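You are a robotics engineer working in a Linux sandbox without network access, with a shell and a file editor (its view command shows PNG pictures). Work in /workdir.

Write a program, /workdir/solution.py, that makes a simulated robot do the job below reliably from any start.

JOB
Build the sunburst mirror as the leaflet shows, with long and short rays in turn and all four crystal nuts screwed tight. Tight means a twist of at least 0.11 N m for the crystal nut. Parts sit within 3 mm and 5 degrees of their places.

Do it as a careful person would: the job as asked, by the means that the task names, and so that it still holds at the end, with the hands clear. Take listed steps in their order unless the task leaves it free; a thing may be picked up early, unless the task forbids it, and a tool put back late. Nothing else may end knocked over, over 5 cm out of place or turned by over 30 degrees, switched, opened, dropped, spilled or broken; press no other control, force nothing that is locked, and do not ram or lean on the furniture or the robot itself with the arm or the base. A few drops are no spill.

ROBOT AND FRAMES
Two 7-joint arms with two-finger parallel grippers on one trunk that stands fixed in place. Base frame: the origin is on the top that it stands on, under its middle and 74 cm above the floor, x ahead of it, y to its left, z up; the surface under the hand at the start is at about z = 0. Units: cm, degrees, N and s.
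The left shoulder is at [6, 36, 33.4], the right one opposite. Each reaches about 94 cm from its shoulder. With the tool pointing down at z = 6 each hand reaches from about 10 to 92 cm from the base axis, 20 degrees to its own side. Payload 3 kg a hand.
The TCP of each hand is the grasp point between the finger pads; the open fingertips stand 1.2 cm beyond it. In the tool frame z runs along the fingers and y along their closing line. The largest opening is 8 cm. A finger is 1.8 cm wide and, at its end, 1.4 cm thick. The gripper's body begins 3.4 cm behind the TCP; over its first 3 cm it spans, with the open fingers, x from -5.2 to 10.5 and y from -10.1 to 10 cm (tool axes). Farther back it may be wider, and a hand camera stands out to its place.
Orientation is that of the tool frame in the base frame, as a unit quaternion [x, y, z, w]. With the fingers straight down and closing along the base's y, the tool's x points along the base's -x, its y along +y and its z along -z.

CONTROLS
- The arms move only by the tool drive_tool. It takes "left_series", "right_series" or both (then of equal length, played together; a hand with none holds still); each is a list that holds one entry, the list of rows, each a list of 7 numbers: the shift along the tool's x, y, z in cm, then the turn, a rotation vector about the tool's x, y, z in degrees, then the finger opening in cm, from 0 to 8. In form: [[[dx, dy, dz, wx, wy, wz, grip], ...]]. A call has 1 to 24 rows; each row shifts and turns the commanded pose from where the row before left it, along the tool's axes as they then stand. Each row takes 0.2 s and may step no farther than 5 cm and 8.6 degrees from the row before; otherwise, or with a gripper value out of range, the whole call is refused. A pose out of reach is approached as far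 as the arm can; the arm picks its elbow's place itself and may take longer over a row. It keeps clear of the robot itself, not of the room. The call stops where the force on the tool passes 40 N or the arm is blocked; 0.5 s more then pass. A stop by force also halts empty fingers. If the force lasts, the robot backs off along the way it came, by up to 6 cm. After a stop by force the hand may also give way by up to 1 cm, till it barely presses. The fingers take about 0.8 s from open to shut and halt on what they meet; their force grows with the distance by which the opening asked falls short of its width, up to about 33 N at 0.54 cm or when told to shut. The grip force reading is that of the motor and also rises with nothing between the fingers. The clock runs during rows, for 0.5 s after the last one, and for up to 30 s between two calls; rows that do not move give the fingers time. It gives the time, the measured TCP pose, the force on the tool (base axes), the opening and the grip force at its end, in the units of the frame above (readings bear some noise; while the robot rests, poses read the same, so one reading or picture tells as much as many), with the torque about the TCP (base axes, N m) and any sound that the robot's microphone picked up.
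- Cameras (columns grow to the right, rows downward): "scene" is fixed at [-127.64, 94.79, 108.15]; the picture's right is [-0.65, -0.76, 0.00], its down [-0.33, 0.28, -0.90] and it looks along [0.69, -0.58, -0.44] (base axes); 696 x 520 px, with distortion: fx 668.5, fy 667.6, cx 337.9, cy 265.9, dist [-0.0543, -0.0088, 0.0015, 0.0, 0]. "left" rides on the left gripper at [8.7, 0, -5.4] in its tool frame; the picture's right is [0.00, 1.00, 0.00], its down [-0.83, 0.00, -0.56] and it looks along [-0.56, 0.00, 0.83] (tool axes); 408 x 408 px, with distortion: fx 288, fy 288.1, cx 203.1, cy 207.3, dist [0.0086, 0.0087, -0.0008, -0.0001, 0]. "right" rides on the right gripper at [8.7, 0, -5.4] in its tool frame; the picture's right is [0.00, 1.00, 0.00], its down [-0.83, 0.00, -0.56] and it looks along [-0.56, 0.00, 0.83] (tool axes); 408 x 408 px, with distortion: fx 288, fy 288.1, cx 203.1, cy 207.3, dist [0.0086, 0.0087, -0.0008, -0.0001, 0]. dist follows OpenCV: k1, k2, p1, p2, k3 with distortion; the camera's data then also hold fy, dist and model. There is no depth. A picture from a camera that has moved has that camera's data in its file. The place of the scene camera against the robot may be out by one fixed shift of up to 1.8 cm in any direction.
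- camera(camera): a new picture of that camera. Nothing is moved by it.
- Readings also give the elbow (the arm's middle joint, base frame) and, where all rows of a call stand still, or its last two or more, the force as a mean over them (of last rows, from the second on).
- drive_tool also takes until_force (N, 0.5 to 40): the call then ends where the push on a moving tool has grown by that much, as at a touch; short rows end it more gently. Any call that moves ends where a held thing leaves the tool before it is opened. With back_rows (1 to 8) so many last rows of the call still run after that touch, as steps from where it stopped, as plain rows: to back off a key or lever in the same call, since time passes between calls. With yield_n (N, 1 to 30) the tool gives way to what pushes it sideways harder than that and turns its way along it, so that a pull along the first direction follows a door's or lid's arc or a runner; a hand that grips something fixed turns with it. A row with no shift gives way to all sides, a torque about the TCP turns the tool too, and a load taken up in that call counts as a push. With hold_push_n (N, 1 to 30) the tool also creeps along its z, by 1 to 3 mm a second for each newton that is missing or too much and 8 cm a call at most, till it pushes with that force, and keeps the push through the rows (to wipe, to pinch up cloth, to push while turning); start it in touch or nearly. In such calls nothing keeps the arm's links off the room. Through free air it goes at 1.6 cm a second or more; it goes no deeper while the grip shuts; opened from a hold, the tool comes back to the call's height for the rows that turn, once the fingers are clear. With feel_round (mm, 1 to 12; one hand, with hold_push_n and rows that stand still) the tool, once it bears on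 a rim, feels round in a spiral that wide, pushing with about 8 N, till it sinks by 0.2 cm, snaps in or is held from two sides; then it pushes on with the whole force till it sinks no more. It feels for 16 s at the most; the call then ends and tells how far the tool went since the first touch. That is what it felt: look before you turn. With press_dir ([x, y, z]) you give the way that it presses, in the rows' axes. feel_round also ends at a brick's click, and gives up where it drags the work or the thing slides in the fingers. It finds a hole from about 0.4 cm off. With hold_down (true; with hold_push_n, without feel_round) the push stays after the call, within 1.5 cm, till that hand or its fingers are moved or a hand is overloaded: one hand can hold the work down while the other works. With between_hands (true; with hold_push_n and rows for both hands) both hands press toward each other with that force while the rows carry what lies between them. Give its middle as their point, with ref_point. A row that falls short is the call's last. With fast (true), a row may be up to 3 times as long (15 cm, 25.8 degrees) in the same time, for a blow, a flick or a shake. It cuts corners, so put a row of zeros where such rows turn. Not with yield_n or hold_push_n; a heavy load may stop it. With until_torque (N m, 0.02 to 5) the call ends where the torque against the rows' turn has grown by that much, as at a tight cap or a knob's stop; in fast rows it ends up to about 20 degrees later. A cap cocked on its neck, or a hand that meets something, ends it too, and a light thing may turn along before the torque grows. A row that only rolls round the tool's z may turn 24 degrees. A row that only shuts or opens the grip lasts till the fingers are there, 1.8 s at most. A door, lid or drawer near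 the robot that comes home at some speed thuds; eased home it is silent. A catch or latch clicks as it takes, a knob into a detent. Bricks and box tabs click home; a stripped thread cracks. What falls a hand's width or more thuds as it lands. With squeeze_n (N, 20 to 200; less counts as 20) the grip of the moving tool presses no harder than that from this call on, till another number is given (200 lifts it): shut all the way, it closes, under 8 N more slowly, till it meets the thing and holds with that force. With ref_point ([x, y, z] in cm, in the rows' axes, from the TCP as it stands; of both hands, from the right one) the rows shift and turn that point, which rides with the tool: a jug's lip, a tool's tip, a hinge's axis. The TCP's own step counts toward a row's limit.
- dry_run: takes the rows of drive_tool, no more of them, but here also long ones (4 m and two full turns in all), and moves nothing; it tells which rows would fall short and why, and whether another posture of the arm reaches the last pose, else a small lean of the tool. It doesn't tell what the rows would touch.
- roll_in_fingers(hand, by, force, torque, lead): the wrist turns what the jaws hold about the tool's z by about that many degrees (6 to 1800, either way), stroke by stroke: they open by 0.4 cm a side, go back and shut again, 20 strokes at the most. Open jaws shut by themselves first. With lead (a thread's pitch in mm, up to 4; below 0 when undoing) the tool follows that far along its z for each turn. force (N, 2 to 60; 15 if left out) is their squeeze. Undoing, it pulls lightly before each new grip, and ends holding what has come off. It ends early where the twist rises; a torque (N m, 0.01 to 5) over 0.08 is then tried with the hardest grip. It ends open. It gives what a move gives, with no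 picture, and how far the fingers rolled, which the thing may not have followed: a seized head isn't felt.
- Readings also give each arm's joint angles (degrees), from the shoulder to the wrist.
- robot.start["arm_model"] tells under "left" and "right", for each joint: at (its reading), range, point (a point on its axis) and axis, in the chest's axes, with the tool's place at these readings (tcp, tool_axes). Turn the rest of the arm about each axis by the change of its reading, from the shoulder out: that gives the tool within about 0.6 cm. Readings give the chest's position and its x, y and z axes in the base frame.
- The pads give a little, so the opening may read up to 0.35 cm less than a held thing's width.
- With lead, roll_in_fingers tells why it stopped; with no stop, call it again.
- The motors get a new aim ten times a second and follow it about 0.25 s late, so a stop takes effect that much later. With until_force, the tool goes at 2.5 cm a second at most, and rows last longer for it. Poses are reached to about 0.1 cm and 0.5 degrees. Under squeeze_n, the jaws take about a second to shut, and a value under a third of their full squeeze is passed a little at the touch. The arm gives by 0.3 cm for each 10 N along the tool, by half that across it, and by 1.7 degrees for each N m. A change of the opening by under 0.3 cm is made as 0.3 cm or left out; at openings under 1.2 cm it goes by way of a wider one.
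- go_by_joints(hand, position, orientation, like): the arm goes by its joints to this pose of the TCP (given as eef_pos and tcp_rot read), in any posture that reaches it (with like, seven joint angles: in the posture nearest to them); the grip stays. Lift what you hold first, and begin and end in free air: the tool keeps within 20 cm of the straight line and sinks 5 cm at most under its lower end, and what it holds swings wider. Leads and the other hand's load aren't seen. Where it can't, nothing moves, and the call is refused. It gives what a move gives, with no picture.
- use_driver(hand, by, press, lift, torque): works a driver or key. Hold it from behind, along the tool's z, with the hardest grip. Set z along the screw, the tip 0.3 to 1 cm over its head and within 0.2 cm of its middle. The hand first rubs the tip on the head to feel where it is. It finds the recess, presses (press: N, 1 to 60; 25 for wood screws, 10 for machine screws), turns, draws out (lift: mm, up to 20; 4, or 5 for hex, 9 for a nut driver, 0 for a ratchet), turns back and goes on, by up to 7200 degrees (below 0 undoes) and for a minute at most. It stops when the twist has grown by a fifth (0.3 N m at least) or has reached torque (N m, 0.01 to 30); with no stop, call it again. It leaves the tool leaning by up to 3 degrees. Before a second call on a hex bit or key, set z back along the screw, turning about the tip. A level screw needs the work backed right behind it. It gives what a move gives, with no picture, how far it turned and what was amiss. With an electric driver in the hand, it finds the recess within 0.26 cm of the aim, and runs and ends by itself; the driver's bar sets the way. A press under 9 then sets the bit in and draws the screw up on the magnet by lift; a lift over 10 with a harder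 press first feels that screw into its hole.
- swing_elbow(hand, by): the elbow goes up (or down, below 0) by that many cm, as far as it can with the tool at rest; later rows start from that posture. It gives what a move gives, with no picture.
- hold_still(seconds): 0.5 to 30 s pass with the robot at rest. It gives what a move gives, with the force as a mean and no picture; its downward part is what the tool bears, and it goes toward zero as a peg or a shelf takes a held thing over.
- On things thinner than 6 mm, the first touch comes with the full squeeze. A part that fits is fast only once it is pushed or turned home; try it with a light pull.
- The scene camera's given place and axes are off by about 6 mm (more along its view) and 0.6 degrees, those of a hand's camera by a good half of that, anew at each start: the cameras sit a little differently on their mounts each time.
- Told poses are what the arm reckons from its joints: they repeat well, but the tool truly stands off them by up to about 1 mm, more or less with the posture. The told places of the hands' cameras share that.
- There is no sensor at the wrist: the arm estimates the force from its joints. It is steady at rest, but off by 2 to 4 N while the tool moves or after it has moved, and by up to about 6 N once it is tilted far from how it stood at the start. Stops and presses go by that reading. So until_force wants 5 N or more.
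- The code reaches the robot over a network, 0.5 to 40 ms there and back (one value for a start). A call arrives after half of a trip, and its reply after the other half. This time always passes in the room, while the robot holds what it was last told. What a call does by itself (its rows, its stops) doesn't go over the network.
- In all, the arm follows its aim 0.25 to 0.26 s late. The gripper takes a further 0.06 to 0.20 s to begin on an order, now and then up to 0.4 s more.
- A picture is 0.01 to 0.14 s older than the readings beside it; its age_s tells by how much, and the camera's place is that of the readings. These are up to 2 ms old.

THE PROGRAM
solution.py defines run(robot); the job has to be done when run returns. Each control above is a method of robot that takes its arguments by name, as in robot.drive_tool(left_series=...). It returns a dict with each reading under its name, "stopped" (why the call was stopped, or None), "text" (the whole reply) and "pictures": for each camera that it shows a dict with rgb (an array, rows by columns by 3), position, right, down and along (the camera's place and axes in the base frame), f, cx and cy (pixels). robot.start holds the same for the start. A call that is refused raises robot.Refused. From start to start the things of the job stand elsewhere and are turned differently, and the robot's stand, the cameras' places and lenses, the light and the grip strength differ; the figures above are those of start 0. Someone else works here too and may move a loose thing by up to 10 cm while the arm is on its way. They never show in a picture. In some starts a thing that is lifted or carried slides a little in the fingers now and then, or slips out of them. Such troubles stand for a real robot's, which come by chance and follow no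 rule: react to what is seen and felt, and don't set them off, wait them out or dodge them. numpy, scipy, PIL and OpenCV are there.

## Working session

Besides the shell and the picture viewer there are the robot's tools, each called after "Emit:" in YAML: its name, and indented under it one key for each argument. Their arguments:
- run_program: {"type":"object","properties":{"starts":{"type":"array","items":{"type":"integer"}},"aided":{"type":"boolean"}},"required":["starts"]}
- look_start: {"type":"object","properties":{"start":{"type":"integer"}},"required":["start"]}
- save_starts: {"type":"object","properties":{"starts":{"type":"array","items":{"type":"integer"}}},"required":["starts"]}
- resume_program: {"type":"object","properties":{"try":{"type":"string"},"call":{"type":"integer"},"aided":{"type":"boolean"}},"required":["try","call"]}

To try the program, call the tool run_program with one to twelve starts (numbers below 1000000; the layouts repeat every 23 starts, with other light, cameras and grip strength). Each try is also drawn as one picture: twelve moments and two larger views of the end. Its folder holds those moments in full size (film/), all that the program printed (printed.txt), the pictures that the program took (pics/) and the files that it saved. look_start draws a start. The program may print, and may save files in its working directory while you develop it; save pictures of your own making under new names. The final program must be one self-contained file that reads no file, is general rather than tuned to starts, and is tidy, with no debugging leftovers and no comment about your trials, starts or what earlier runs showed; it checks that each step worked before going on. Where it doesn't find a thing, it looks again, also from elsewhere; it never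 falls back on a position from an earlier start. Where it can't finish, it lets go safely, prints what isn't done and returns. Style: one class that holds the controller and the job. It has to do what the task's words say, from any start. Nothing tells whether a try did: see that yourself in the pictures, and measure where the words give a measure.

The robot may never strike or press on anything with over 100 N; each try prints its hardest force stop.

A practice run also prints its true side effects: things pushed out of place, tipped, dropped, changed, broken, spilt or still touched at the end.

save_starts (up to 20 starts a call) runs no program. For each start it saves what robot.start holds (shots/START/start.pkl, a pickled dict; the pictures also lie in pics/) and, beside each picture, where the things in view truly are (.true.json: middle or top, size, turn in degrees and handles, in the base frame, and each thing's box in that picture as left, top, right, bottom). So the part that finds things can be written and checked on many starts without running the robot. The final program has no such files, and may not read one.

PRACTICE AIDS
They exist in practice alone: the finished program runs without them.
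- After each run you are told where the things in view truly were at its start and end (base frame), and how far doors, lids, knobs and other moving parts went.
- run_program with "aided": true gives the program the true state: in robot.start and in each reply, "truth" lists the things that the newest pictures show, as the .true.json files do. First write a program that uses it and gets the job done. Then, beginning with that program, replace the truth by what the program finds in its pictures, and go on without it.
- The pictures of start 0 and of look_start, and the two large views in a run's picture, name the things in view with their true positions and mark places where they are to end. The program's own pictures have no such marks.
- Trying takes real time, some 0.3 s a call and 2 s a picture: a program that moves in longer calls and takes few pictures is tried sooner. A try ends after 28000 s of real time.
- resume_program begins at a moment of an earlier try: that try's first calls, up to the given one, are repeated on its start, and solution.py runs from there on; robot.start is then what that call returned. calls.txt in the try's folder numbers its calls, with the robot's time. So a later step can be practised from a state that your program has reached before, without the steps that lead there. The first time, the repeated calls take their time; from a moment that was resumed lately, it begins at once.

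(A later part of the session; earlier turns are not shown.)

```bash
cd /workdir && sed -n 420,800p src/f_job.py
```

```text
            for _ in range(self.missing(kind)):
                rays = heights_of([part for part in self.loose + self.assembly() if part.kind in GEM_AT])
                points = [point for point in find_landmarks(views, kind, place, self.loose + self.fitted)
                          if not self.ground[map_cells(point)] and (kind != "nut" or point[2] > rays[map_cells(point)] + 0.6)]
                found = [stray_at(views, kind, point) for point in points[:3 if kind in GEM_AT else 8]]
                for part in found:
                    part.quality -= 0.08 * self.strikes(part)
                self.loose += [part for part in sorted(found, key=lambda part: -part.quality)[:1] if part.quality > 0.6]

    def look_down_on(self, place, height, turn=0.0):
        """A view of a spot from above, or with a turn from its side, or None if the hand can't get there."""
        radius, bearing = polar(self.arm, place)[:2]
        bearing -= 9 * turn / max(radius, 30)
        heights = self.obstacles()
        goals = (from_polar(self.arm, radius + beyond, bearing, height, turn, pitch)
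                 for beyond, pitch in itertools.product((5, -1, 11, -7, 17), (25, 10, 35)))
        if not self.approach((True, goal) for goal in goals if self.is_free([goal], heights, 8)):
            return None
        self.set_fingers(8)
        return self.look()

    def turn_to(self, place):
        """If a spot lies far round the arm's base, go there high up, which spares the elbow, and look around."""
        bearing = np.clip(polar(self.arm, place)[1], -78, 78)
        if (abs(bearing - polar(self.arm, self.hand)[1]) > 40 or self.contorted) and self.rise():
            self.set_fingers(8)
            self.swing_round(36, bearing, 31, 0, 27)
            self.call("hold_still", seconds=0.5)
            self.take_stock([self.look()])

    def search_around(self, place):
        """Look for missing parts around a spot. True if none is missing any more."""
        views, disc_known = [], distance(place, self.disc.pose) > WORK_ROOM
        for height, turn in ((22, 0), (22, 40), (22, -40)):
            view = self.look_down_on(place, height, turn)
            if view is not None:
                views.append(view)
                disc_known |= self.track_disc(view)
                self.take_stock([view])
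                if self.all_known():
                    return True
        if not disc_known:
            self.find_disc()
        if views:
            self.take_strays(views, place)
        return self.all_known()

    def search(self, place):
        """Look around a spot, and then all over the table, for parts that are not where they were thought to be."""
        if self.search_around(place):
            return
        self.find_disc()
        for twist in (0, 40, -40):
            if not self.all_known() and self.rise():
                self.take_stock(self.sweep(twist))
            if self.all_known() or self.search_around(place if twist else self.disc.pose):
                return
        raise RuntimeError(f"a {next(filter(self.missing, KIT))} was not found")

    def track(self, view, part):
        """Measure a loose part that should be close to its known pose. False if it isn't there."""
        if part.stray:
            fit = fit_stray([view], part.kind, part.pose)
        else:
            starts = find_rays(view, part.kind) if part.kind in GEM_AT else find_round(view, part.kind)
            starts = [pose(*start[:3, 3], yaw_of(start if part.kind in GEM_AT else part.pose))
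                      for start in starts if distance(start, part.pose) < 1.5]
            fit = max((fit_rough(view, part.kind, start) for start in starts + [part.pose]), key=lambda fit: fit.quality)
        if fit.quality < (0.6 if part.stray else 0.7):
            return False
        period, yaw = TURN_PERIOD.get(part.kind, 360), yaw_of(part.pose)
        part.pose = fit.pose if part.stray else pose(*fit.pose[:2, 3], 0, yaw + wrap(yaw_of(fit.pose) - yaw, period))
        if part.kind in GEM_AT:
            part.rolled = roll_of(view, part)
            part.stray |= part.rolled != 0
        return True

    def in_front(self, *kinds):
        """Bodies of the held part and of the fitted ones of some kinds."""
        if self.held:
            self.held.pose = self.hand @ self.held.grip
        return placed_solids([part for part in self.assembly() if part.kind in kinds] + [self.held] * bool(self.held))

    def track_disc(self, view):
        """Measure the disc where it should be. False if it isn't there or can't be seen."""
        studs = placed_solids([self.disc])[2:]
        riders = [("stud", [stud_at(angle) for angle in STUD_ANGLES], self.in_front("mirror", "nut"))]
        if any(part and part.kind == "mirror" for part in self.fitted + [self.held]):
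            riders += [(kind, [part.seat for part in self.fitted if part.kind == kind],
                        self.in_front("mirror", "bezel", "nut") + studs) for kind in GEM_AT]
        fit = first_good(fit_edges([view], "disc", levelled(self.disc.pose) @ pose(*shift), (0.3, 0.3, 0.06, 0.1, 0.1, 1.0),
                                   (7, 4, 3, 2, 2), self.in_front(*KIT) + studs, riders)
                         for shift in [(0, 0), *ring(0.4, 0, 6)])
        if fit.quality < 0.6 or fit.quality * fit.count < 24:
            return False
        self.disc.pose = fit.pose
        return True

    def find_disc(self):
        """Look for the disc around its last known place."""
        known = self.disc.pose
        for height, turn in ((22, 0), (30, 30), (30, -30), (38, 0)):
            view = self.look_down_on(known, height, turn)
            for place in find_round(view, "disc") if view else []:
                self.disc.pose = orient_disc(view, pose(*place[:2, 3], 0, yaw_of(known)), self.fitted)
                if self.track_disc(view):
                    return self.take_stock([view])
                self.disc.pose = known
        raise RuntimeError("the backing disc was lost from sight")

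    def calibrate_close(self):
        """Calibrate the camera on the bare disc, from all sides that the arm can reach."""
        views, bearing = [], polar(self.arm, self.disc.pose)[1]
        for yaw, z in ((0, 18), (-70, 9), (0, 6), (70, 9), (150, 7)):
            side = pose(*self.disc.pose[:2, 3], 0, bearing + self.arm.sense * yaw)
            goals = [side @ pose(ahead + z * np.tan(np.radians(pitch)), 0, z, 0, pitch) for ahead in (0, 4, 8)
                     for pitch in ((28, 35) if z > 10 else (0, 12, 24))]
            heights = self.obstacles()
            if self.approach(((True, goal) for goal in goals if self.is_free([goal], heights, 8)), 8):
                views.append(self.look())
        fit = calibrate(views, self.disc.pose, self.mount) if len(views) > 1 else None
        if fit is None or fit.quality < 0.85:
            return False
        self.mount, self.disc.pose = fit.mount, levelled(fit.pose)
        return True

    # -------------------------------------------------------------- handling

    def free_grasps(self, part, heights):
        """Ways to hold a part that nothing hinders, the handiest first, as (cost, the hand's pose in its frame).

        For a stray part it has to do if the fingers get near enough to feel their way down.
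        """
        wrist = polar(self.arm, self.hand)[3]
        options = [(cost + 40 * short + 0.05 * abs(polar(self.arm, part.pose @ grasp)[3] - wrist / 3), short, grasp)
                   for cost, grasp in grasps(part.kind) for short in ((0, 0.5, 1.0, 1.6) if part.stray else [0])]
        for cost, short, grasp in sorted(options, key=lambda option: option[0]):
            path = [part.pose @ grasp @ pose(z=height) for height in np.linspace(short, HOVER, 6)]
            if (not short or tilt_of(grasp) < 25) and self.is_free(path, heights, opening_for(part.kind, grasp)):
                yield cost, grasp

    def grasp_cost(self, kind, place, heights):
        return next(self.free_grasps(new_part(kind, place), heights), (NO_GRASP,))[0]

    def recognise(self, part):
        """Measure the loose part below the hand. False if it has moved and has to be approached anew."""
        before, view = part.pose, self.look()
        if not self.track(view, part):
            self.dismiss(part)
            return False
        return is_near(before, part.pose, 1.5, 25)

    def relocate(self, part):
        self.loose = without(self.loose, part)
        self.search(part.pose)

    def dismiss(self, part):
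        """Look anew for a part that was not as it seemed."""
        self.mirages.append(part)
        self.relocate(part)

    def pick(self, part):
        """Take a loose part and lift it. False if it isn't in the hand."""
        self.turn_to(part.pose)
        if not any(part is other for other in self.loose):
            if not self.all_known():
                self.search(part.pose)
            return False
        if part.kind == "lying nut" and self.effort(part) > CRAMPED and self.free_up(part):
            return False
        options = ((grasp, part.pose @ grasp @ pose(z=HOVER), part.pose @ grasp)
                   for _, grasp in self.free_grasps(part, self.obstacles([part])))
        grasp = self.approach(options, APPROACH_OPENING[part.kind])
        if grasp is None and not self.free_up(part):
            if self.strikes(part) > 1:
                raise RuntimeError(f"a {part.kind} lies where it can't be reached")
            self.dismiss(part)
        if grasp is None or not self.recognise(part) or part.rolled and self.roll_over(part):
            return False
        goal = part.pose @ grasp
        if not self.close_on(part, grasp):
            self.missed += [goal @ pose(z=HOVER)] * part.stray
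            self.move(goal @ pose(z=HOVER))
            self.dismiss(part)
            return False
        self.loose = without(self.loose, part)
        self.held, part.width, part.opening = part, self.width, opening_for(part.kind, grasp)
        part.grip = np.linalg.solve(self.hand, part.pose)
        if part.kind in GEM_AT:
            pitch = Rotation.from_matrix(grasp[:3, :3]).as_euler("ZYX", degrees=True)[1]
            part.grip = pose(*part.grip[:3, 3] * [1, 0, 1], pitch=-pitch)
        elif grasp is RIGHTING_GRASP:
            crystal = carry(part.grip, [0, 0, NUT_FLAT]) * [1, 0, 1]
            part.kind, part.stray = "nut", False
            part.grip = pose(*crystal, pitch=-RIGHTED_LEAN) @ pose(z=-NUT_MIDDLE, yaw=22.5)
        else:
            part.grip[:3, :3], part.grip[1, 3] = grasp[:3, :3].T, np.linalg.inv(grasp)[1, 3]
        self.move(self.hand @ pose(z=(3 if part.stray else CARRY) / goal[2, 2]), 1.2)
        return self.still_held()

    def close_on(self, part, grasp):
        """Go down to a part and shut the fingers. If they find no such part there, they open again."""
        goal, opening = part.pose @ grasp, opening_for(part.kind, grasp)
        self.opening = opening
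        if not self.move(goal @ pose(z=3.2 if part.stray else 2.2)):
            return False
        if not self.lower(goal):
            if not part.stray or not is_near(self.hand, goal, 1.2, 5):
                return False
            self.move(raised(self.hand, 0.1))
        self.set_fingers(0)
        least, most = HELD_WIDTH[part.kind]
        if least < self.width < most:
            return True
        self.set_fingers(opening)
        return False

    def roll_over(self, ray):
        """Roll a ray that lies the wrong way up by a quarter turn. False if there is no room.

        The inner edge of a fingertip presses on the ray's top close to one side, and follows it round as it tips.
        """
        pivot = levelled(ray.pose) @ pose(2.0, ray.rolled * (0.65 - self.opening / 2), 1.2)
        arc = [pivot @ pose(*carry(pose(roll=-ray.rolled * angle), [0, -ray.rolled * 0.3, 1.3]))
               for angle in range(0, 90, 5)]
        if (ray.pose[2, 3] > 0.4 or not self.is_free([raised(arc[0], 3)] + arc, self.obstacles([ray]), self.opening + 1)
                or not self.approach([(True, raised(arc[0], 2), arc[0], arc[-1])])):
            return False
        self.move(raised(arc[0], 0.5))
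        self.lower(raised(arc[0], -0.3), 0.1)
        pressed = self.hand[2, 3] - arc[0][2, 3] - 0.16
        self.drive([raised(place, pressed) for place in arc], 0.15)
        self.move(raised(self.hand, HOVER - 1))
        self.relocate(ray)
        return True

    def still_held(self):
        """Whether the part is still between the fingers. If not, it is looked for."""
        if not self.slipped:
            return True
        self.held, place = None, self.hand @ self.held.grip
        self.move(raised(self.hand, 4), 2.0)
        self.search(place)
        return False

    def keep_out(self):
        """The cells of the map that the disc needs: its way to the work spot and the room around that."""
        points, start = map_points()[..., :2], self.disc.pose[:2, 3]
        way = self.spot[:2, 3] - start
        along = np.clip((points - start) @ way / max(way @ way, 1e-6), 0, 1)
        reach = WORK_ROOM if self.fitted else PLATE_RADIUS + 2.5
        return ((np.linalg.norm(points - start - along[..., None] * way, axis=-1) < reach)
                | (np.linalg.norm(points - self.spot[:2, 3], axis=-1) < WORK_ROOM))

    def parking_places(self, shun):
        """Free poses on the table for the held part from which it is easy to take again, the nearest first."""
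        part, heights, here = self.held, self.obstacles(), self.hand
        room, roomy = room_around((heights > 0) | self.keep_out() | shun), grown(heights, 3.0 if part.rolled else 0.75)
        beneath = levelled(np.linalg.inv(levelled(np.linalg.inv(part.grip))))
        hemmed, options = np.maximum(12 - room_around(self.ground > 5), 0), []
        ahead = -yaw_of(beneath) if part.kind == "lying nut" else 0
        for radius, bearing, turn in itertools.product(range(34, 70, 2), range(-100, 101, 2), range(-50, 51, 25)):
            hand = from_polar(self.arm, radius, bearing, 0, ahead + turn)
            options.append((distance(hand, here) + 0.5 * distance(hand, self.spot) + 0.05 * abs(turn)
                            + 2 * hemmed[map_cells(hand[:3, 3])], hand))
        offered = [part.pose]
        for _, hand in sorted(options, key=lambda option: option[0]):
            place = hand @ beneath
            goal = place @ np.linalg.inv(part.grip)
            if (room[map_cells(carry(place, underside(part.kind)))].min() > 2.0
                    and all(distance(place, other) > 4 for other in offered)
                    and self.is_free([goal, raised(goal, HOVER)], roomy, part.opening)
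                    and self.grasp_cost(part.kind, place, roomy) < 10):
                offered.append(place)
                yield place

    def park(self, shun=False):
        """Put the held part down on a free spot of the table."""
        part = self.held
        place = self.approach((place, *(raised(place, height) @ np.linalg.inv(part.grip) for height in (CARRY, 0, 9)))
                              for place in self.parking_places(shun))
        if not self.still_held():
            return
        if place is None:
            raise RuntimeError(f"there is no room to put down a {part.kind}")
        if not part.rolled and self.measure_held(self.look()):
            self.move(raised(place, CARRY) @ np.linalg.inv(part.grip))
        self.lower(raised(place, -0.03) @ np.linalg.inv(part.grip), 0.25)
        if self.still_held():
            part.pose, part.stray = place, part.rolled != 0 or part.kind == "lying nut"
            self.loose.append(part)
            self.release()

    def release(self):
        part, self.held = self.held, None
        self.set_fingers(part.opening)
        self.move(raised(self.hand, HOVER - 1), 2.5)

    def measure_held(self, view):
        """Measure how the part sits in the fingers, where it may have slid. False if it can't be made out."""
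        part = self.held
        guesses = [(0, 0.06, 1), (0, 0.3, 1), (0, 0.1, 6), (0.4, 0.3, 3), (-0.4, 0.3, 3)]
        if part.kind.endswith("nut"):
            guesses = [(shift, 0.04, 0.5) for shift in (0, 0.3, -0.3)]
        fit = first_good(fit_edges([view], part.kind, view.hand @ pose(x=shift) @ part.grip, (0.3, 0.3, slid, tipped, tipped, 2),
                                   (10, 6, 4, 2.5, 2)) for shift, slid, tipped in guesses)
        if fit.quality < 0.6:
            return False
        part.grip = np.linalg.solve(view.hand, fit.pose)
        return True

    def free_up(self, part, *waiting):
        """For a part that can't be gripped, move a neighbour away or draw the part out. False if neither helps."""
        neighbours = [other for other in without(self.loose, part) if runs_into(footprint(part), other, 3)]
        if self.effort(part) >= NO_GRASP and any(self.free_grasps(part, self.obstacles([part] + neighbours))):
            if self.clear_away(neighbours, footprint(part), part, *waiting):
                return True
        if part.kind not in (*GEM_AT, "lying nut"):
            return False
        plans = sorted(itertools.islice(self.drags(part), 10), key=lambda plan: len(plan[3]))
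        for touch, shift, swept, blockers in plans[:3] if waiting else plans:
            if self.clear_away(blockers, swept, part, *waiting) if blockers else self.draw_out(part, touch, shift):
                return True
        return not waiting and any(self.draw_out(part, touch, shift) for touch, shift, _, _ in plans)

    def clear_away(self, parts, points, *waiting):
        """Take a step toward moving parts away from some points. False if that can't be done."""
        if len(without(parts, *waiting)) < len(parts):
            return False
        part = min(parts, key=self.effort)
        if self.effort(part) >= NO_GRASP:
            return self.free_up(part, *waiting)
        zone = np.zeros(MAP_SHAPE)
        zone[map_cells(points[points[:, 2] < 4])] = 1
        if self.pick(part):
            self.park(grown(zone, 3) > 0)
        return True

    def fingertip_touches(self, part, heights):
        """Poses of the shut hand that can draw a ray or a lying nut along, the best first, as (pose, only pulls).

        The fingertip presses on the part's top; that of a steeply leaning hand does better behind a ray's edge.
        """
        if part.kind in GEM_AT:
            tops = [(8 * abs(x - 2.3), (x, 0, RAY_TOP - 0.4)) for x in (2.3, 3.6, 0.9, -0.6)]
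            hooks = (GEM_AT[part.kind] - 1.6, 0, 0.65), (3.0, -2.4, 0.45), (RAY_END + 0.85, 0, 0.7), (3.0, 2.4, 0.45)
            pitches = 10, -10, 22, -20, 32, 42, 50
        else:
            tops, hooks, pitches = [(0, (0, 0, 2 * NUT_FLAT - 0.4))], (), (0, 10, -10, 22, -20, 32)
        touches = []
        for pitch, turn in itertools.product(pitches, (0, -20, 20, -40, 40, -65, 65)):
            yaw = polar(self.arm, part.pose @ pose(x=3))[1] + turn
            spots = [(cost + 60 * (pitch > 32), top, False) for cost, top in tops]
            if hooks and pitch >= 32:
                across = yaw - yaw_of(part.pose)
                spots.append((0.5 * abs(wrap(across, 90)), hooks[round(across / 90) % 4], True))
            for cost, spot, pulls in spots:
                touch = pose(*carry(part.pose, spot), yaw, pitch) @ pose(-0.9 * np.sign(pitch), 0, 1.2)
                if (self.is_free([touch @ pose(z=height) for height in np.linspace(0.4, HOVER, 6)], heights, 0)
                        and not self.was_missed(touch @ pose(z=HOVER))):
                    touches.append((cost + abs(pitch) + 0.15 * abs(turn), touch, pulls))
        return [option[1:] for option in sorted(touches, key=lambda option: option[0])]

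    def drags(self, part):
        """Ways to draw a part to where it is easy to grip, or else out into the open, the shortest first.

        Each is the touch, the shift, the points that part and hand pass, and the loose parts in their way.
        """
        fixed, others = self.obstacles(self.loose), without(self.loose, part)
        touches, roomy, options = self.fingertip_touches(part, fixed)[:12], grown(fixed, 0.75), []
        sole = footprint(part) if part.kind in GEM_AT else carry(part.pose, ring(0.7, 0, 8))
        for angle, length in itertools.product(range(0, 360, 15), range(4, 26, 3)):
            shift = pose(*carry(pose(yaw=angle), [length, 0, 0]))
            swept = np.vstack([sole + shift[:3, 3] * done / length for done in np.arange(2, length + 0.1, 0.5)])
            if (fixed[map_cells(swept)] < swept[:, 2] + 0.3).all():
                options.append((length + 20 * sum(runs_into(swept, other, 1.0) for other in others), shift, swept))
        options.sort(key=lambda option: option[0])
        room = room_around(self.ground > 5)

        def clearance(place):
            return room[map_cells(carry(place, [RAY_GRIP * (part.kind in GEM_AT), 0, 0]))]
```

```bash
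cd /workdir && sed -n 800,1130p src/f_job.py
```

```text
            return room[map_cells(carry(place, [RAY_GRIP * (part.kind in GEM_AT), 0, 0]))]

        for helps in (lambda place: self.grasp_cost(part.kind, place, roomy) < (28 if part.kind in GEM_AT else 48),
                      lambda place: distance(part.pose, self.arm.base) + 3.5 < distance(place, self.arm.base) < 26,
                      lambda place: clearance(part.pose) + 2.5 < clearance(place) < 14):
            for _, shift, swept in (option for option in options[:80] if touches and helps(option[1] @ part.pose)):
                plans = []
                for touch, pulls in touches:
                    if pulls and levelled(touch)[:3, 0] @ shift[:3, 3] < 0.85 * np.linalg.norm(shift[:3, 3]):
                        continue
                    borne = touch if part.kind in GEM_AT else raised(touch, 0.4)
                    path = through(touch @ pose(z=HOVER), borne, shift @ borne, shift @ touch @ pose(z=HOVER))
                    points = np.vstack([swept] + [carry(place, hand_points(0)) for place in path])
                    plans.append(([other for other in others if runs_into(points, other, 0.8)], touch, path, points))
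                for blockers, touch, path, points in sorted(plans, key=lambda plan: len(plan[0])):
                    if self.is_free(path, fixed, 0):
                        yield touch, shift, points, blockers
                        break

    def draw_out(self, part, touch, shift):
        """Draw a part along with a fingertip. False if the arm can't get there."""
        if not self.approach([(True, touch @ pose(z=HOVER), touch, shift @ touch)], 0):
            return False
        self.missed.append(touch @ pose(z=HOVER))
        touch = np.linalg.solve(part.pose, touch)
        if self.recognise(part):
            touch = part.pose @ touch
            self.move(raised(touch, 1.3), 2.0)
            self.lower(raised(touch, 0.75))
            pressed = not self.lower(touch, 0.1)
            start = raised(self.hand, -0.1 * pressed)
            self.move(start)
            self.move(shift @ start, 0.4, until_force=15.0)
            part.pose = pose(*(self.hand - touch)[:2, 3]) @ part.pose
            self.move(raised(self.hand, HOVER))
            self.relocate(part)
        return True

    # -------------------------------------------------------------- the disc

    def in_the_way(self):
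        zone = self.keep_out()
        return [part for part in self.loose if zone[map_cells(footprint(part))].any()]

    def suits(self, place, room, slack=0.0):
        return (WORK_RADIUS[0] - slack <= distance(place, self.arm.base) <= WORK_RADIUS[1] + slack
                and room[map_cells(place[:3, 3])] >= WORK_ROOM - slack)

    def choose_spot(self, room):
        """The spot with room for the whole sunburst that takes the least clearing and sliding."""
        start, best = self.disc.pose, (np.inf, None)
        least = min(room[map_cells(start[:3, 3])] - 0.5, WORK_ROOM - 2 if self.fitted else PLATE_RADIUS + 1)
        points = [footprint(part) for part in self.loose]
        for radius, bearing in itertools.product(np.arange(*WORK_RADIUS, 1.5), range(-90, 91, 2)):
            spot = levelled(from_polar(self.arm, radius + 0.5, bearing, 0))
            way = np.linspace(start[:3, 3], spot[:3, 3], 20)
            if self.suits(spot, room) and room[map_cells(way)].min() >= least:
                gaps = [np.linalg.norm(corners[:, None] - way, axis=-1).min(0) for corners in points]
                cost = (sum(gap[-1] < WORK_ROOM or gap.min() < PLATE_RADIUS + 2.5 for gap in gaps)
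                        + 0.05 * distance(start, spot) - 0.3 * min(room[map_cells(spot[:3, 3])], WORK_ROOM + 2))
                best = min(best, (cost, spot), key=lambda option: option[0])
        if best[1] is None:
            raise RuntimeError("there is no room to build the mirror")
        return best[1]

    def slide_disc(self):
        """Pull the disc by a leading stud toward the work spot, with a finger squarely behind the stud."""
        way = self.spot[:3, 3] - levelled(self.disc.pose)[:3, 3]
        heading, heights, options = way / np.linalg.norm(way), self.obstacles(self.assembly()), []
        trailed = 1 - np.exp(-np.linalg.norm(way) / 20)
        for angle, pitch, side, askew in itertools.product(STUD_ANGLES, (0, 12, 22, 32), (90, -90), range(-60, 61, 15)):
            stud = self.disc.pose @ stud_at(angle)
            lever = (stud[:3, 3] - self.disc.pose[:3, 3]) / STUD_CIRCLE
            lead = lever @ heading
            lever = (1 - trailed) * lever + trailed * heading
            end = self.spot[:3, 3] + STUD_CIRCLE * lever / np.linalg.norm(lever)
            yaw = np.degrees(np.arctan2(way[1], way[0])) + side + askew
            grasp, goal = (pose(*point[:2], STUD_TOP + 0.15, yaw, pitch) for point in (stud[:3, 3], end))
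            if lead > 0:
                options.append((abs(askew) + 0.5 * pitch - 60 * lead + 0.1 * abs(polar(self.arm, grasp)[3]),
                                angle, grasp, goal))
        chosen = self.approach((((angle, grasp, goal), grasp @ pose(z=HOVER), grasp, goal)
                                for _, angle, grasp, goal in sorted(options, key=lambda option: option[0])
                                if self.is_free(straight(goal, grasp) + [grasp @ pose(z=HOVER)], heights, 2.0)),
                               APPROACH_OPENING["disc"])
        if chosen is None:
            raise RuntimeError("the disc can't be slid to where there is room")
        if not self.track_disc(self.look()):
            return
        angle, grasp, goal = chosen
        grasp[:2, 3] = (self.disc.pose @ stud_at(angle))[:2, 3]
        if self.move(grasp @ pose(z=2)) and self.lower(grasp):
            self.set_fingers(0)
            if self.width > 0.2:
                arrived = self.haul(raised(goal, 0.1))
                self.disc.pose = pose(*(self.hand - grasp)[:2, 3]) @ self.disc.pose
                if not arrived:
                    self.ground[map_cells(self.disc.pose[:3, 3] + heading * (PLATE_RADIUS + 1))] = 1
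            self.set_fingers(APPROACH_OPENING["disc"])
        self.move(self.hand @ pose(z=HOVER))

    def place_disc(self):
        """See to it that the disc stands within reach, with room for its rays."""
        for _ in range(40):
            room = room_around(self.ground > 0)
            if not self.all_known():
                self.search(self.hand)
            if self.suits(self.disc.pose, room, 1.3):
                self.spot = levelled(self.disc.pose)
            elif self.spot is None or not self.suits(self.spot, room):
                self.spot = self.choose_spot(room)
            blockers = self.in_the_way()
            if blockers:
                if self.pick(min(blockers, key=self.effort)):
                    self.park()
            elif distance(self.spot, self.disc.pose) > 0.01:
                self.slide_disc()
                self.find_disc()
            else:
                return
        raise RuntimeError("no room could be made for the mirror")

    def effort(self, part):
        """How awkward it is to fetch a loose part."""
        return next(self.free_grasps(part, self.obstacles([part])), (NO_GRASP,))[0] + 0.2 * distance(part.pose, self.hand)

    # -------------------------------------------------------------- building

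    def free_seats(self):
        """The free seats for the held part that the hand has room at, the handiest first."""
        part, heights = self.held, self.obstacles(self.assembly())
        wrist, options = polar(self.arm, self.hand)[3], []
        for seat in seats(part.kind):
            goal = self.above(seat, 0)
            if any(other.kind == part.kind and distance(other.seat, seat) < 1 for other in self.fitted):
                continue
            if part.kind == "mirror" and min(distance(goal, self.disc.pose @ stud_at(a)) for a in STUD_ANGLES) < 3.6:
                continue
            if self.is_free([goal, raised(goal, 4)], heights, APPROACH_OPENING[part.kind]):
                options.append((abs(polar(self.arm, goal)[3] - wrist / 2), seat))
        return [seat for _, seat in sorted(options, key=lambda option: option[0])]

    def above(self, seat, height):
        """The hand's pose that holds its part so high above a seat."""
        return raised(self.disc.pose @ seat, height) @ np.linalg.inv(self.held.grip)

    def line_up(self, seat, height, tolerance):
        """Steer the held part by sight until it stands right above its seat. False if that fails."""
        for _ in range(4):
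            view = self.look()
            if not (self.measure_held(view) and self.track_disc(view)):
                return False
            miss = offset(raised(self.disc.pose @ seat, height), self.hand @ self.held.grip)
            if np.linalg.norm(miss[:2]) < tolerance and abs(miss[2]) < 0.3 and np.linalg.norm(miss[3:]) < 1.5:
                return True
            self.move(self.above(seat, height), 1.5)
            tolerance += 0.05
        return False

    def sink(self, seat):
        """Lower the lined-up part onto its seat, feeling for the way in if it hangs. False if it doesn't get there."""
        part = self.held
        rest, slack = THREAD_LENGTH if part.kind == "nut" else 0, SEAT_SLACK[part.kind]

        def is_down():
            return offset(self.disc.pose @ seat, self.hand @ part.grip)[2] - rest < slack

        stops = [self.above(seat, rest - 0.08)]
        if part.kind in GEM_AT:
            stops[:0] = self.above(seat @ HUB_CLEARANCE, 1.1), self.above(seat, 0.95)
        self.drive(through(self.hand, *stops, step=0.08), 0.17, until_force=7.0)
        if not (is_down() or self.slipped):
            self.drive([self.hand], rests=4, hold_push_n=6.0, feel_round=2.5,
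                       press_dir=(-(self.hand @ HAND_TO_TOOL)[2, :3]).tolist())
            slack += 0.03
        return is_down() and not self.slipped and (part.kind == "nut" or self.is_seated(self.look(), part.kind, seat))

    def turn_nut(self, nut, turns):
        """Turn the nut between the fingers, by some turns at the most. True as soon as it holds the twist."""
        station = self.hand
        for _ in range(turns):
            self.call("roll_in_fingers", hand=self.side, by=360.0, force=15.0, torque=TWIST, lead=10 * THREAD_PITCH)
            self.opening = APPROACH_OPENING["nut"]
            nut.turned += abs(self.reading["fingers rolled"])
            if self.reading["stopped"]:
                return "twist" in self.reading["stopped"]
            self.move(pose(*station[:2, 3], self.nut_station(nut)[2, 3], yaw_of(self.hand)))
        return False

    def nut_station(self, nut):
        """Where the hand stands to turn a nut on its stud, with the fingertips above the bezel."""
        return raised(self.disc.pose @ nut.seat, NUT_GRIP + max(0.1, THREAD_LENGTH - THREAD_PITCH * nut.turned / 360))

    def tighten(self, nut):
        """Turn a nut until it holds the twist. True if it did so without having moved."""
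        bearing, heights = polar(self.arm, self.nut_station(nut))[1], self.obstacles(self.assembly())
        goals = [pose(*self.nut_station(nut)[:3, 3], bearing + self.arm.sense * turn) for turn in (0, 45, -45, 90)]
        if not self.approach(((True, raised(goal, 3), goal) for goal in goals
                              if self.is_free([goal], heights, APPROACH_OPENING["nut"])), APPROACH_OPENING["nut"]):
            return False
        if not self.track_disc(self.look()):
            self.find_disc()
            return False
        goal, before = pose(*self.nut_station(nut)[:3, 3], yaw_of(self.hand)), nut.turned
        holds = self.move(raised(goal, 2.5)) and self.lower(goal) and self.turn_nut(nut, 3)
        self.move(raised(self.hand, 3), 2.5)
        return holds and nut.turned - before < 40

    def tighten_nuts(self):
        """Go over the nuts crosswise until all four, one after the other, hold the twist without moving."""
        nuts = sorted((part for part in self.fitted if part.kind == "nut"), key=lambda nut: yaw_of(nut.seat))
        in_a_row = 0
        for nut in [nuts[index] for index in (0, 2, 1, 3)] * 6:
            in_a_row = in_a_row + 1 if self.tighten(nut) else 0
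            if in_a_row == len(nuts):
                return
        raise RuntimeError("the nuts would not get tight")

    def put_in(self):
        """Put the held part on its seat and check that it sits there."""
        part = self.held
        if not holds_well(part):
            return self.park()
        if part.kind in GEM_AT:
            outsides, high, close, aside = (2.5, 0), 1.8, 1.55, HUB_CLEARANCE
        else:
            outsides, high = (0,), STUD_TOP + 1.0 - seats(part.kind)[0][2, 3]
            close, aside = high - 0.55, np.eye(4)
        entries = [(seat, seat @ pose(x=outside)) for seat in self.free_seats() for outside in outsides]
        chosen = self.approach(((seat, entry), self.above(entry, high), self.above(seat, 0), self.above(seat, HOVER))
                               for seat, entry in entries)
        if not self.still_held():
            return
        if chosen is None:
            return self.park()
        seat, entry = chosen
        if self.line_up(entry, high, 0.4):
            for _ in range(2):
                self.move(self.above(seat @ aside, close), 1.5)
                if self.slipped or not self.line_up(seat @ aside, close, 0.12):
                    break
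                if self.sink(seat):
                    part.seat, part.turned = seat, 0
                    self.fitted.append(part)
                    if part.kind == "nut":
                        self.turn_nut(part, LOOSE_TURNS)
                    self.release()
                    return self.check_seated(part)
            if not self.slipped:
                self.move(raised(self.hand, high + 1 - offset(self.disc.pose @ seat, self.hand @ part.grip)[2]), 1.0)
        if self.still_held():
            self.park()
        self.find_disc()

    def is_seated(self, view, kind, seat):
        """Whether a picture shows a part on its seat."""
        hub = carry(self.disc.pose, prism(((HUB_RADIUS, 0), (HUB_RADIUS, HUB_TOP))))
        fit = fit_edges([view], kind, self.disc.pose @ seat, (0.3, 0.3, 0.03, 0.2, 0.2, 3), (7, 4, 2.5, 2),
                        [hub] if kind in GEM_AT else ())
        return fit.quality > 0.55 and distance(fit.pose, self.disc.pose @ seat) < 0.27

    def check_seated(self, part):
        view = self.look()
        if not (self.track_disc(view) and self.is_seated(view, part.kind, part.seat)):
            self.inspect([part])

    def inspect(self, parts):
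        """Look at fitted parts from above. Those that aren't on their seats count as loose again, and are looked for."""
        for height, turn in ((18, 0), (18, 40), (18, -40), (24, 0)):
            view = self.look_down_on(self.disc.pose, height, turn)
            if view is not None and self.track_disc(view):
                parts = [part for part in parts if not self.is_seated(view, part.kind, part.seat)]
            else:
                self.find_disc()
            if not parts:
                return True
        self.fitted = without(self.fitted, *parts)
        self.search(self.disc.pose)
        return False

    def add(self, kind):
        """Take a step toward bringing a part of a kind to its place. Stray parts are cleared up first."""
        if kind in GEM_AT:
            self.place_disc()
        if not self.all_known():
            self.search(self.hand)
        parts = [part for part in self.loose if part.stray] or [part for part in self.loose if part.kind == kind]
        if self.pick(min(parts, key=self.effort)):
            self.put_in()

    def lacking(self):
        """The kinds of parts that are still to be put in, in the leaflet's order."""
        return [kind for kind, count in KIT.items() if sum(part.kind == kind for part in self.fitted) < count]

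    def build(self):
        self.choose_arm()
        self.survey()
        self.calibrate_close()
        self.place_disc()
        self.calibrate_close()
        in_vain = 0
        while self.lacking():
            kind, count = self.lacking()[0], len(self.fitted)
            if in_vain > 20:
                raise RuntimeError(f"a {kind} would not go in")
            if kind != "mirror" or self.inspect(self.fitted):
                self.add(kind)
            in_vain = 0 if len(self.fitted) > count else in_vain + 1
        self.tighten_nuts()

    def withdraw(self):
        """Put down what the hand still holds, and lift it clear."""
        if self.held:
            self.lower(raised(self.hand, -self.hand[2, 3]))
            self.release()
        if self.ground is not None:
            self.rise()


def run(robot):
    builder = SunburstBuilder(robot)
    try:
        builder.build()
    except (RuntimeError, robot.Refused) as trouble:
        undone = [f"{kind} fitting" for kind in builder.lacking()] + ["nut tightening"]
        print(f"Stopped because {trouble}. Not done: {', '.join(undone)}.")
    builder.withdraw()
```

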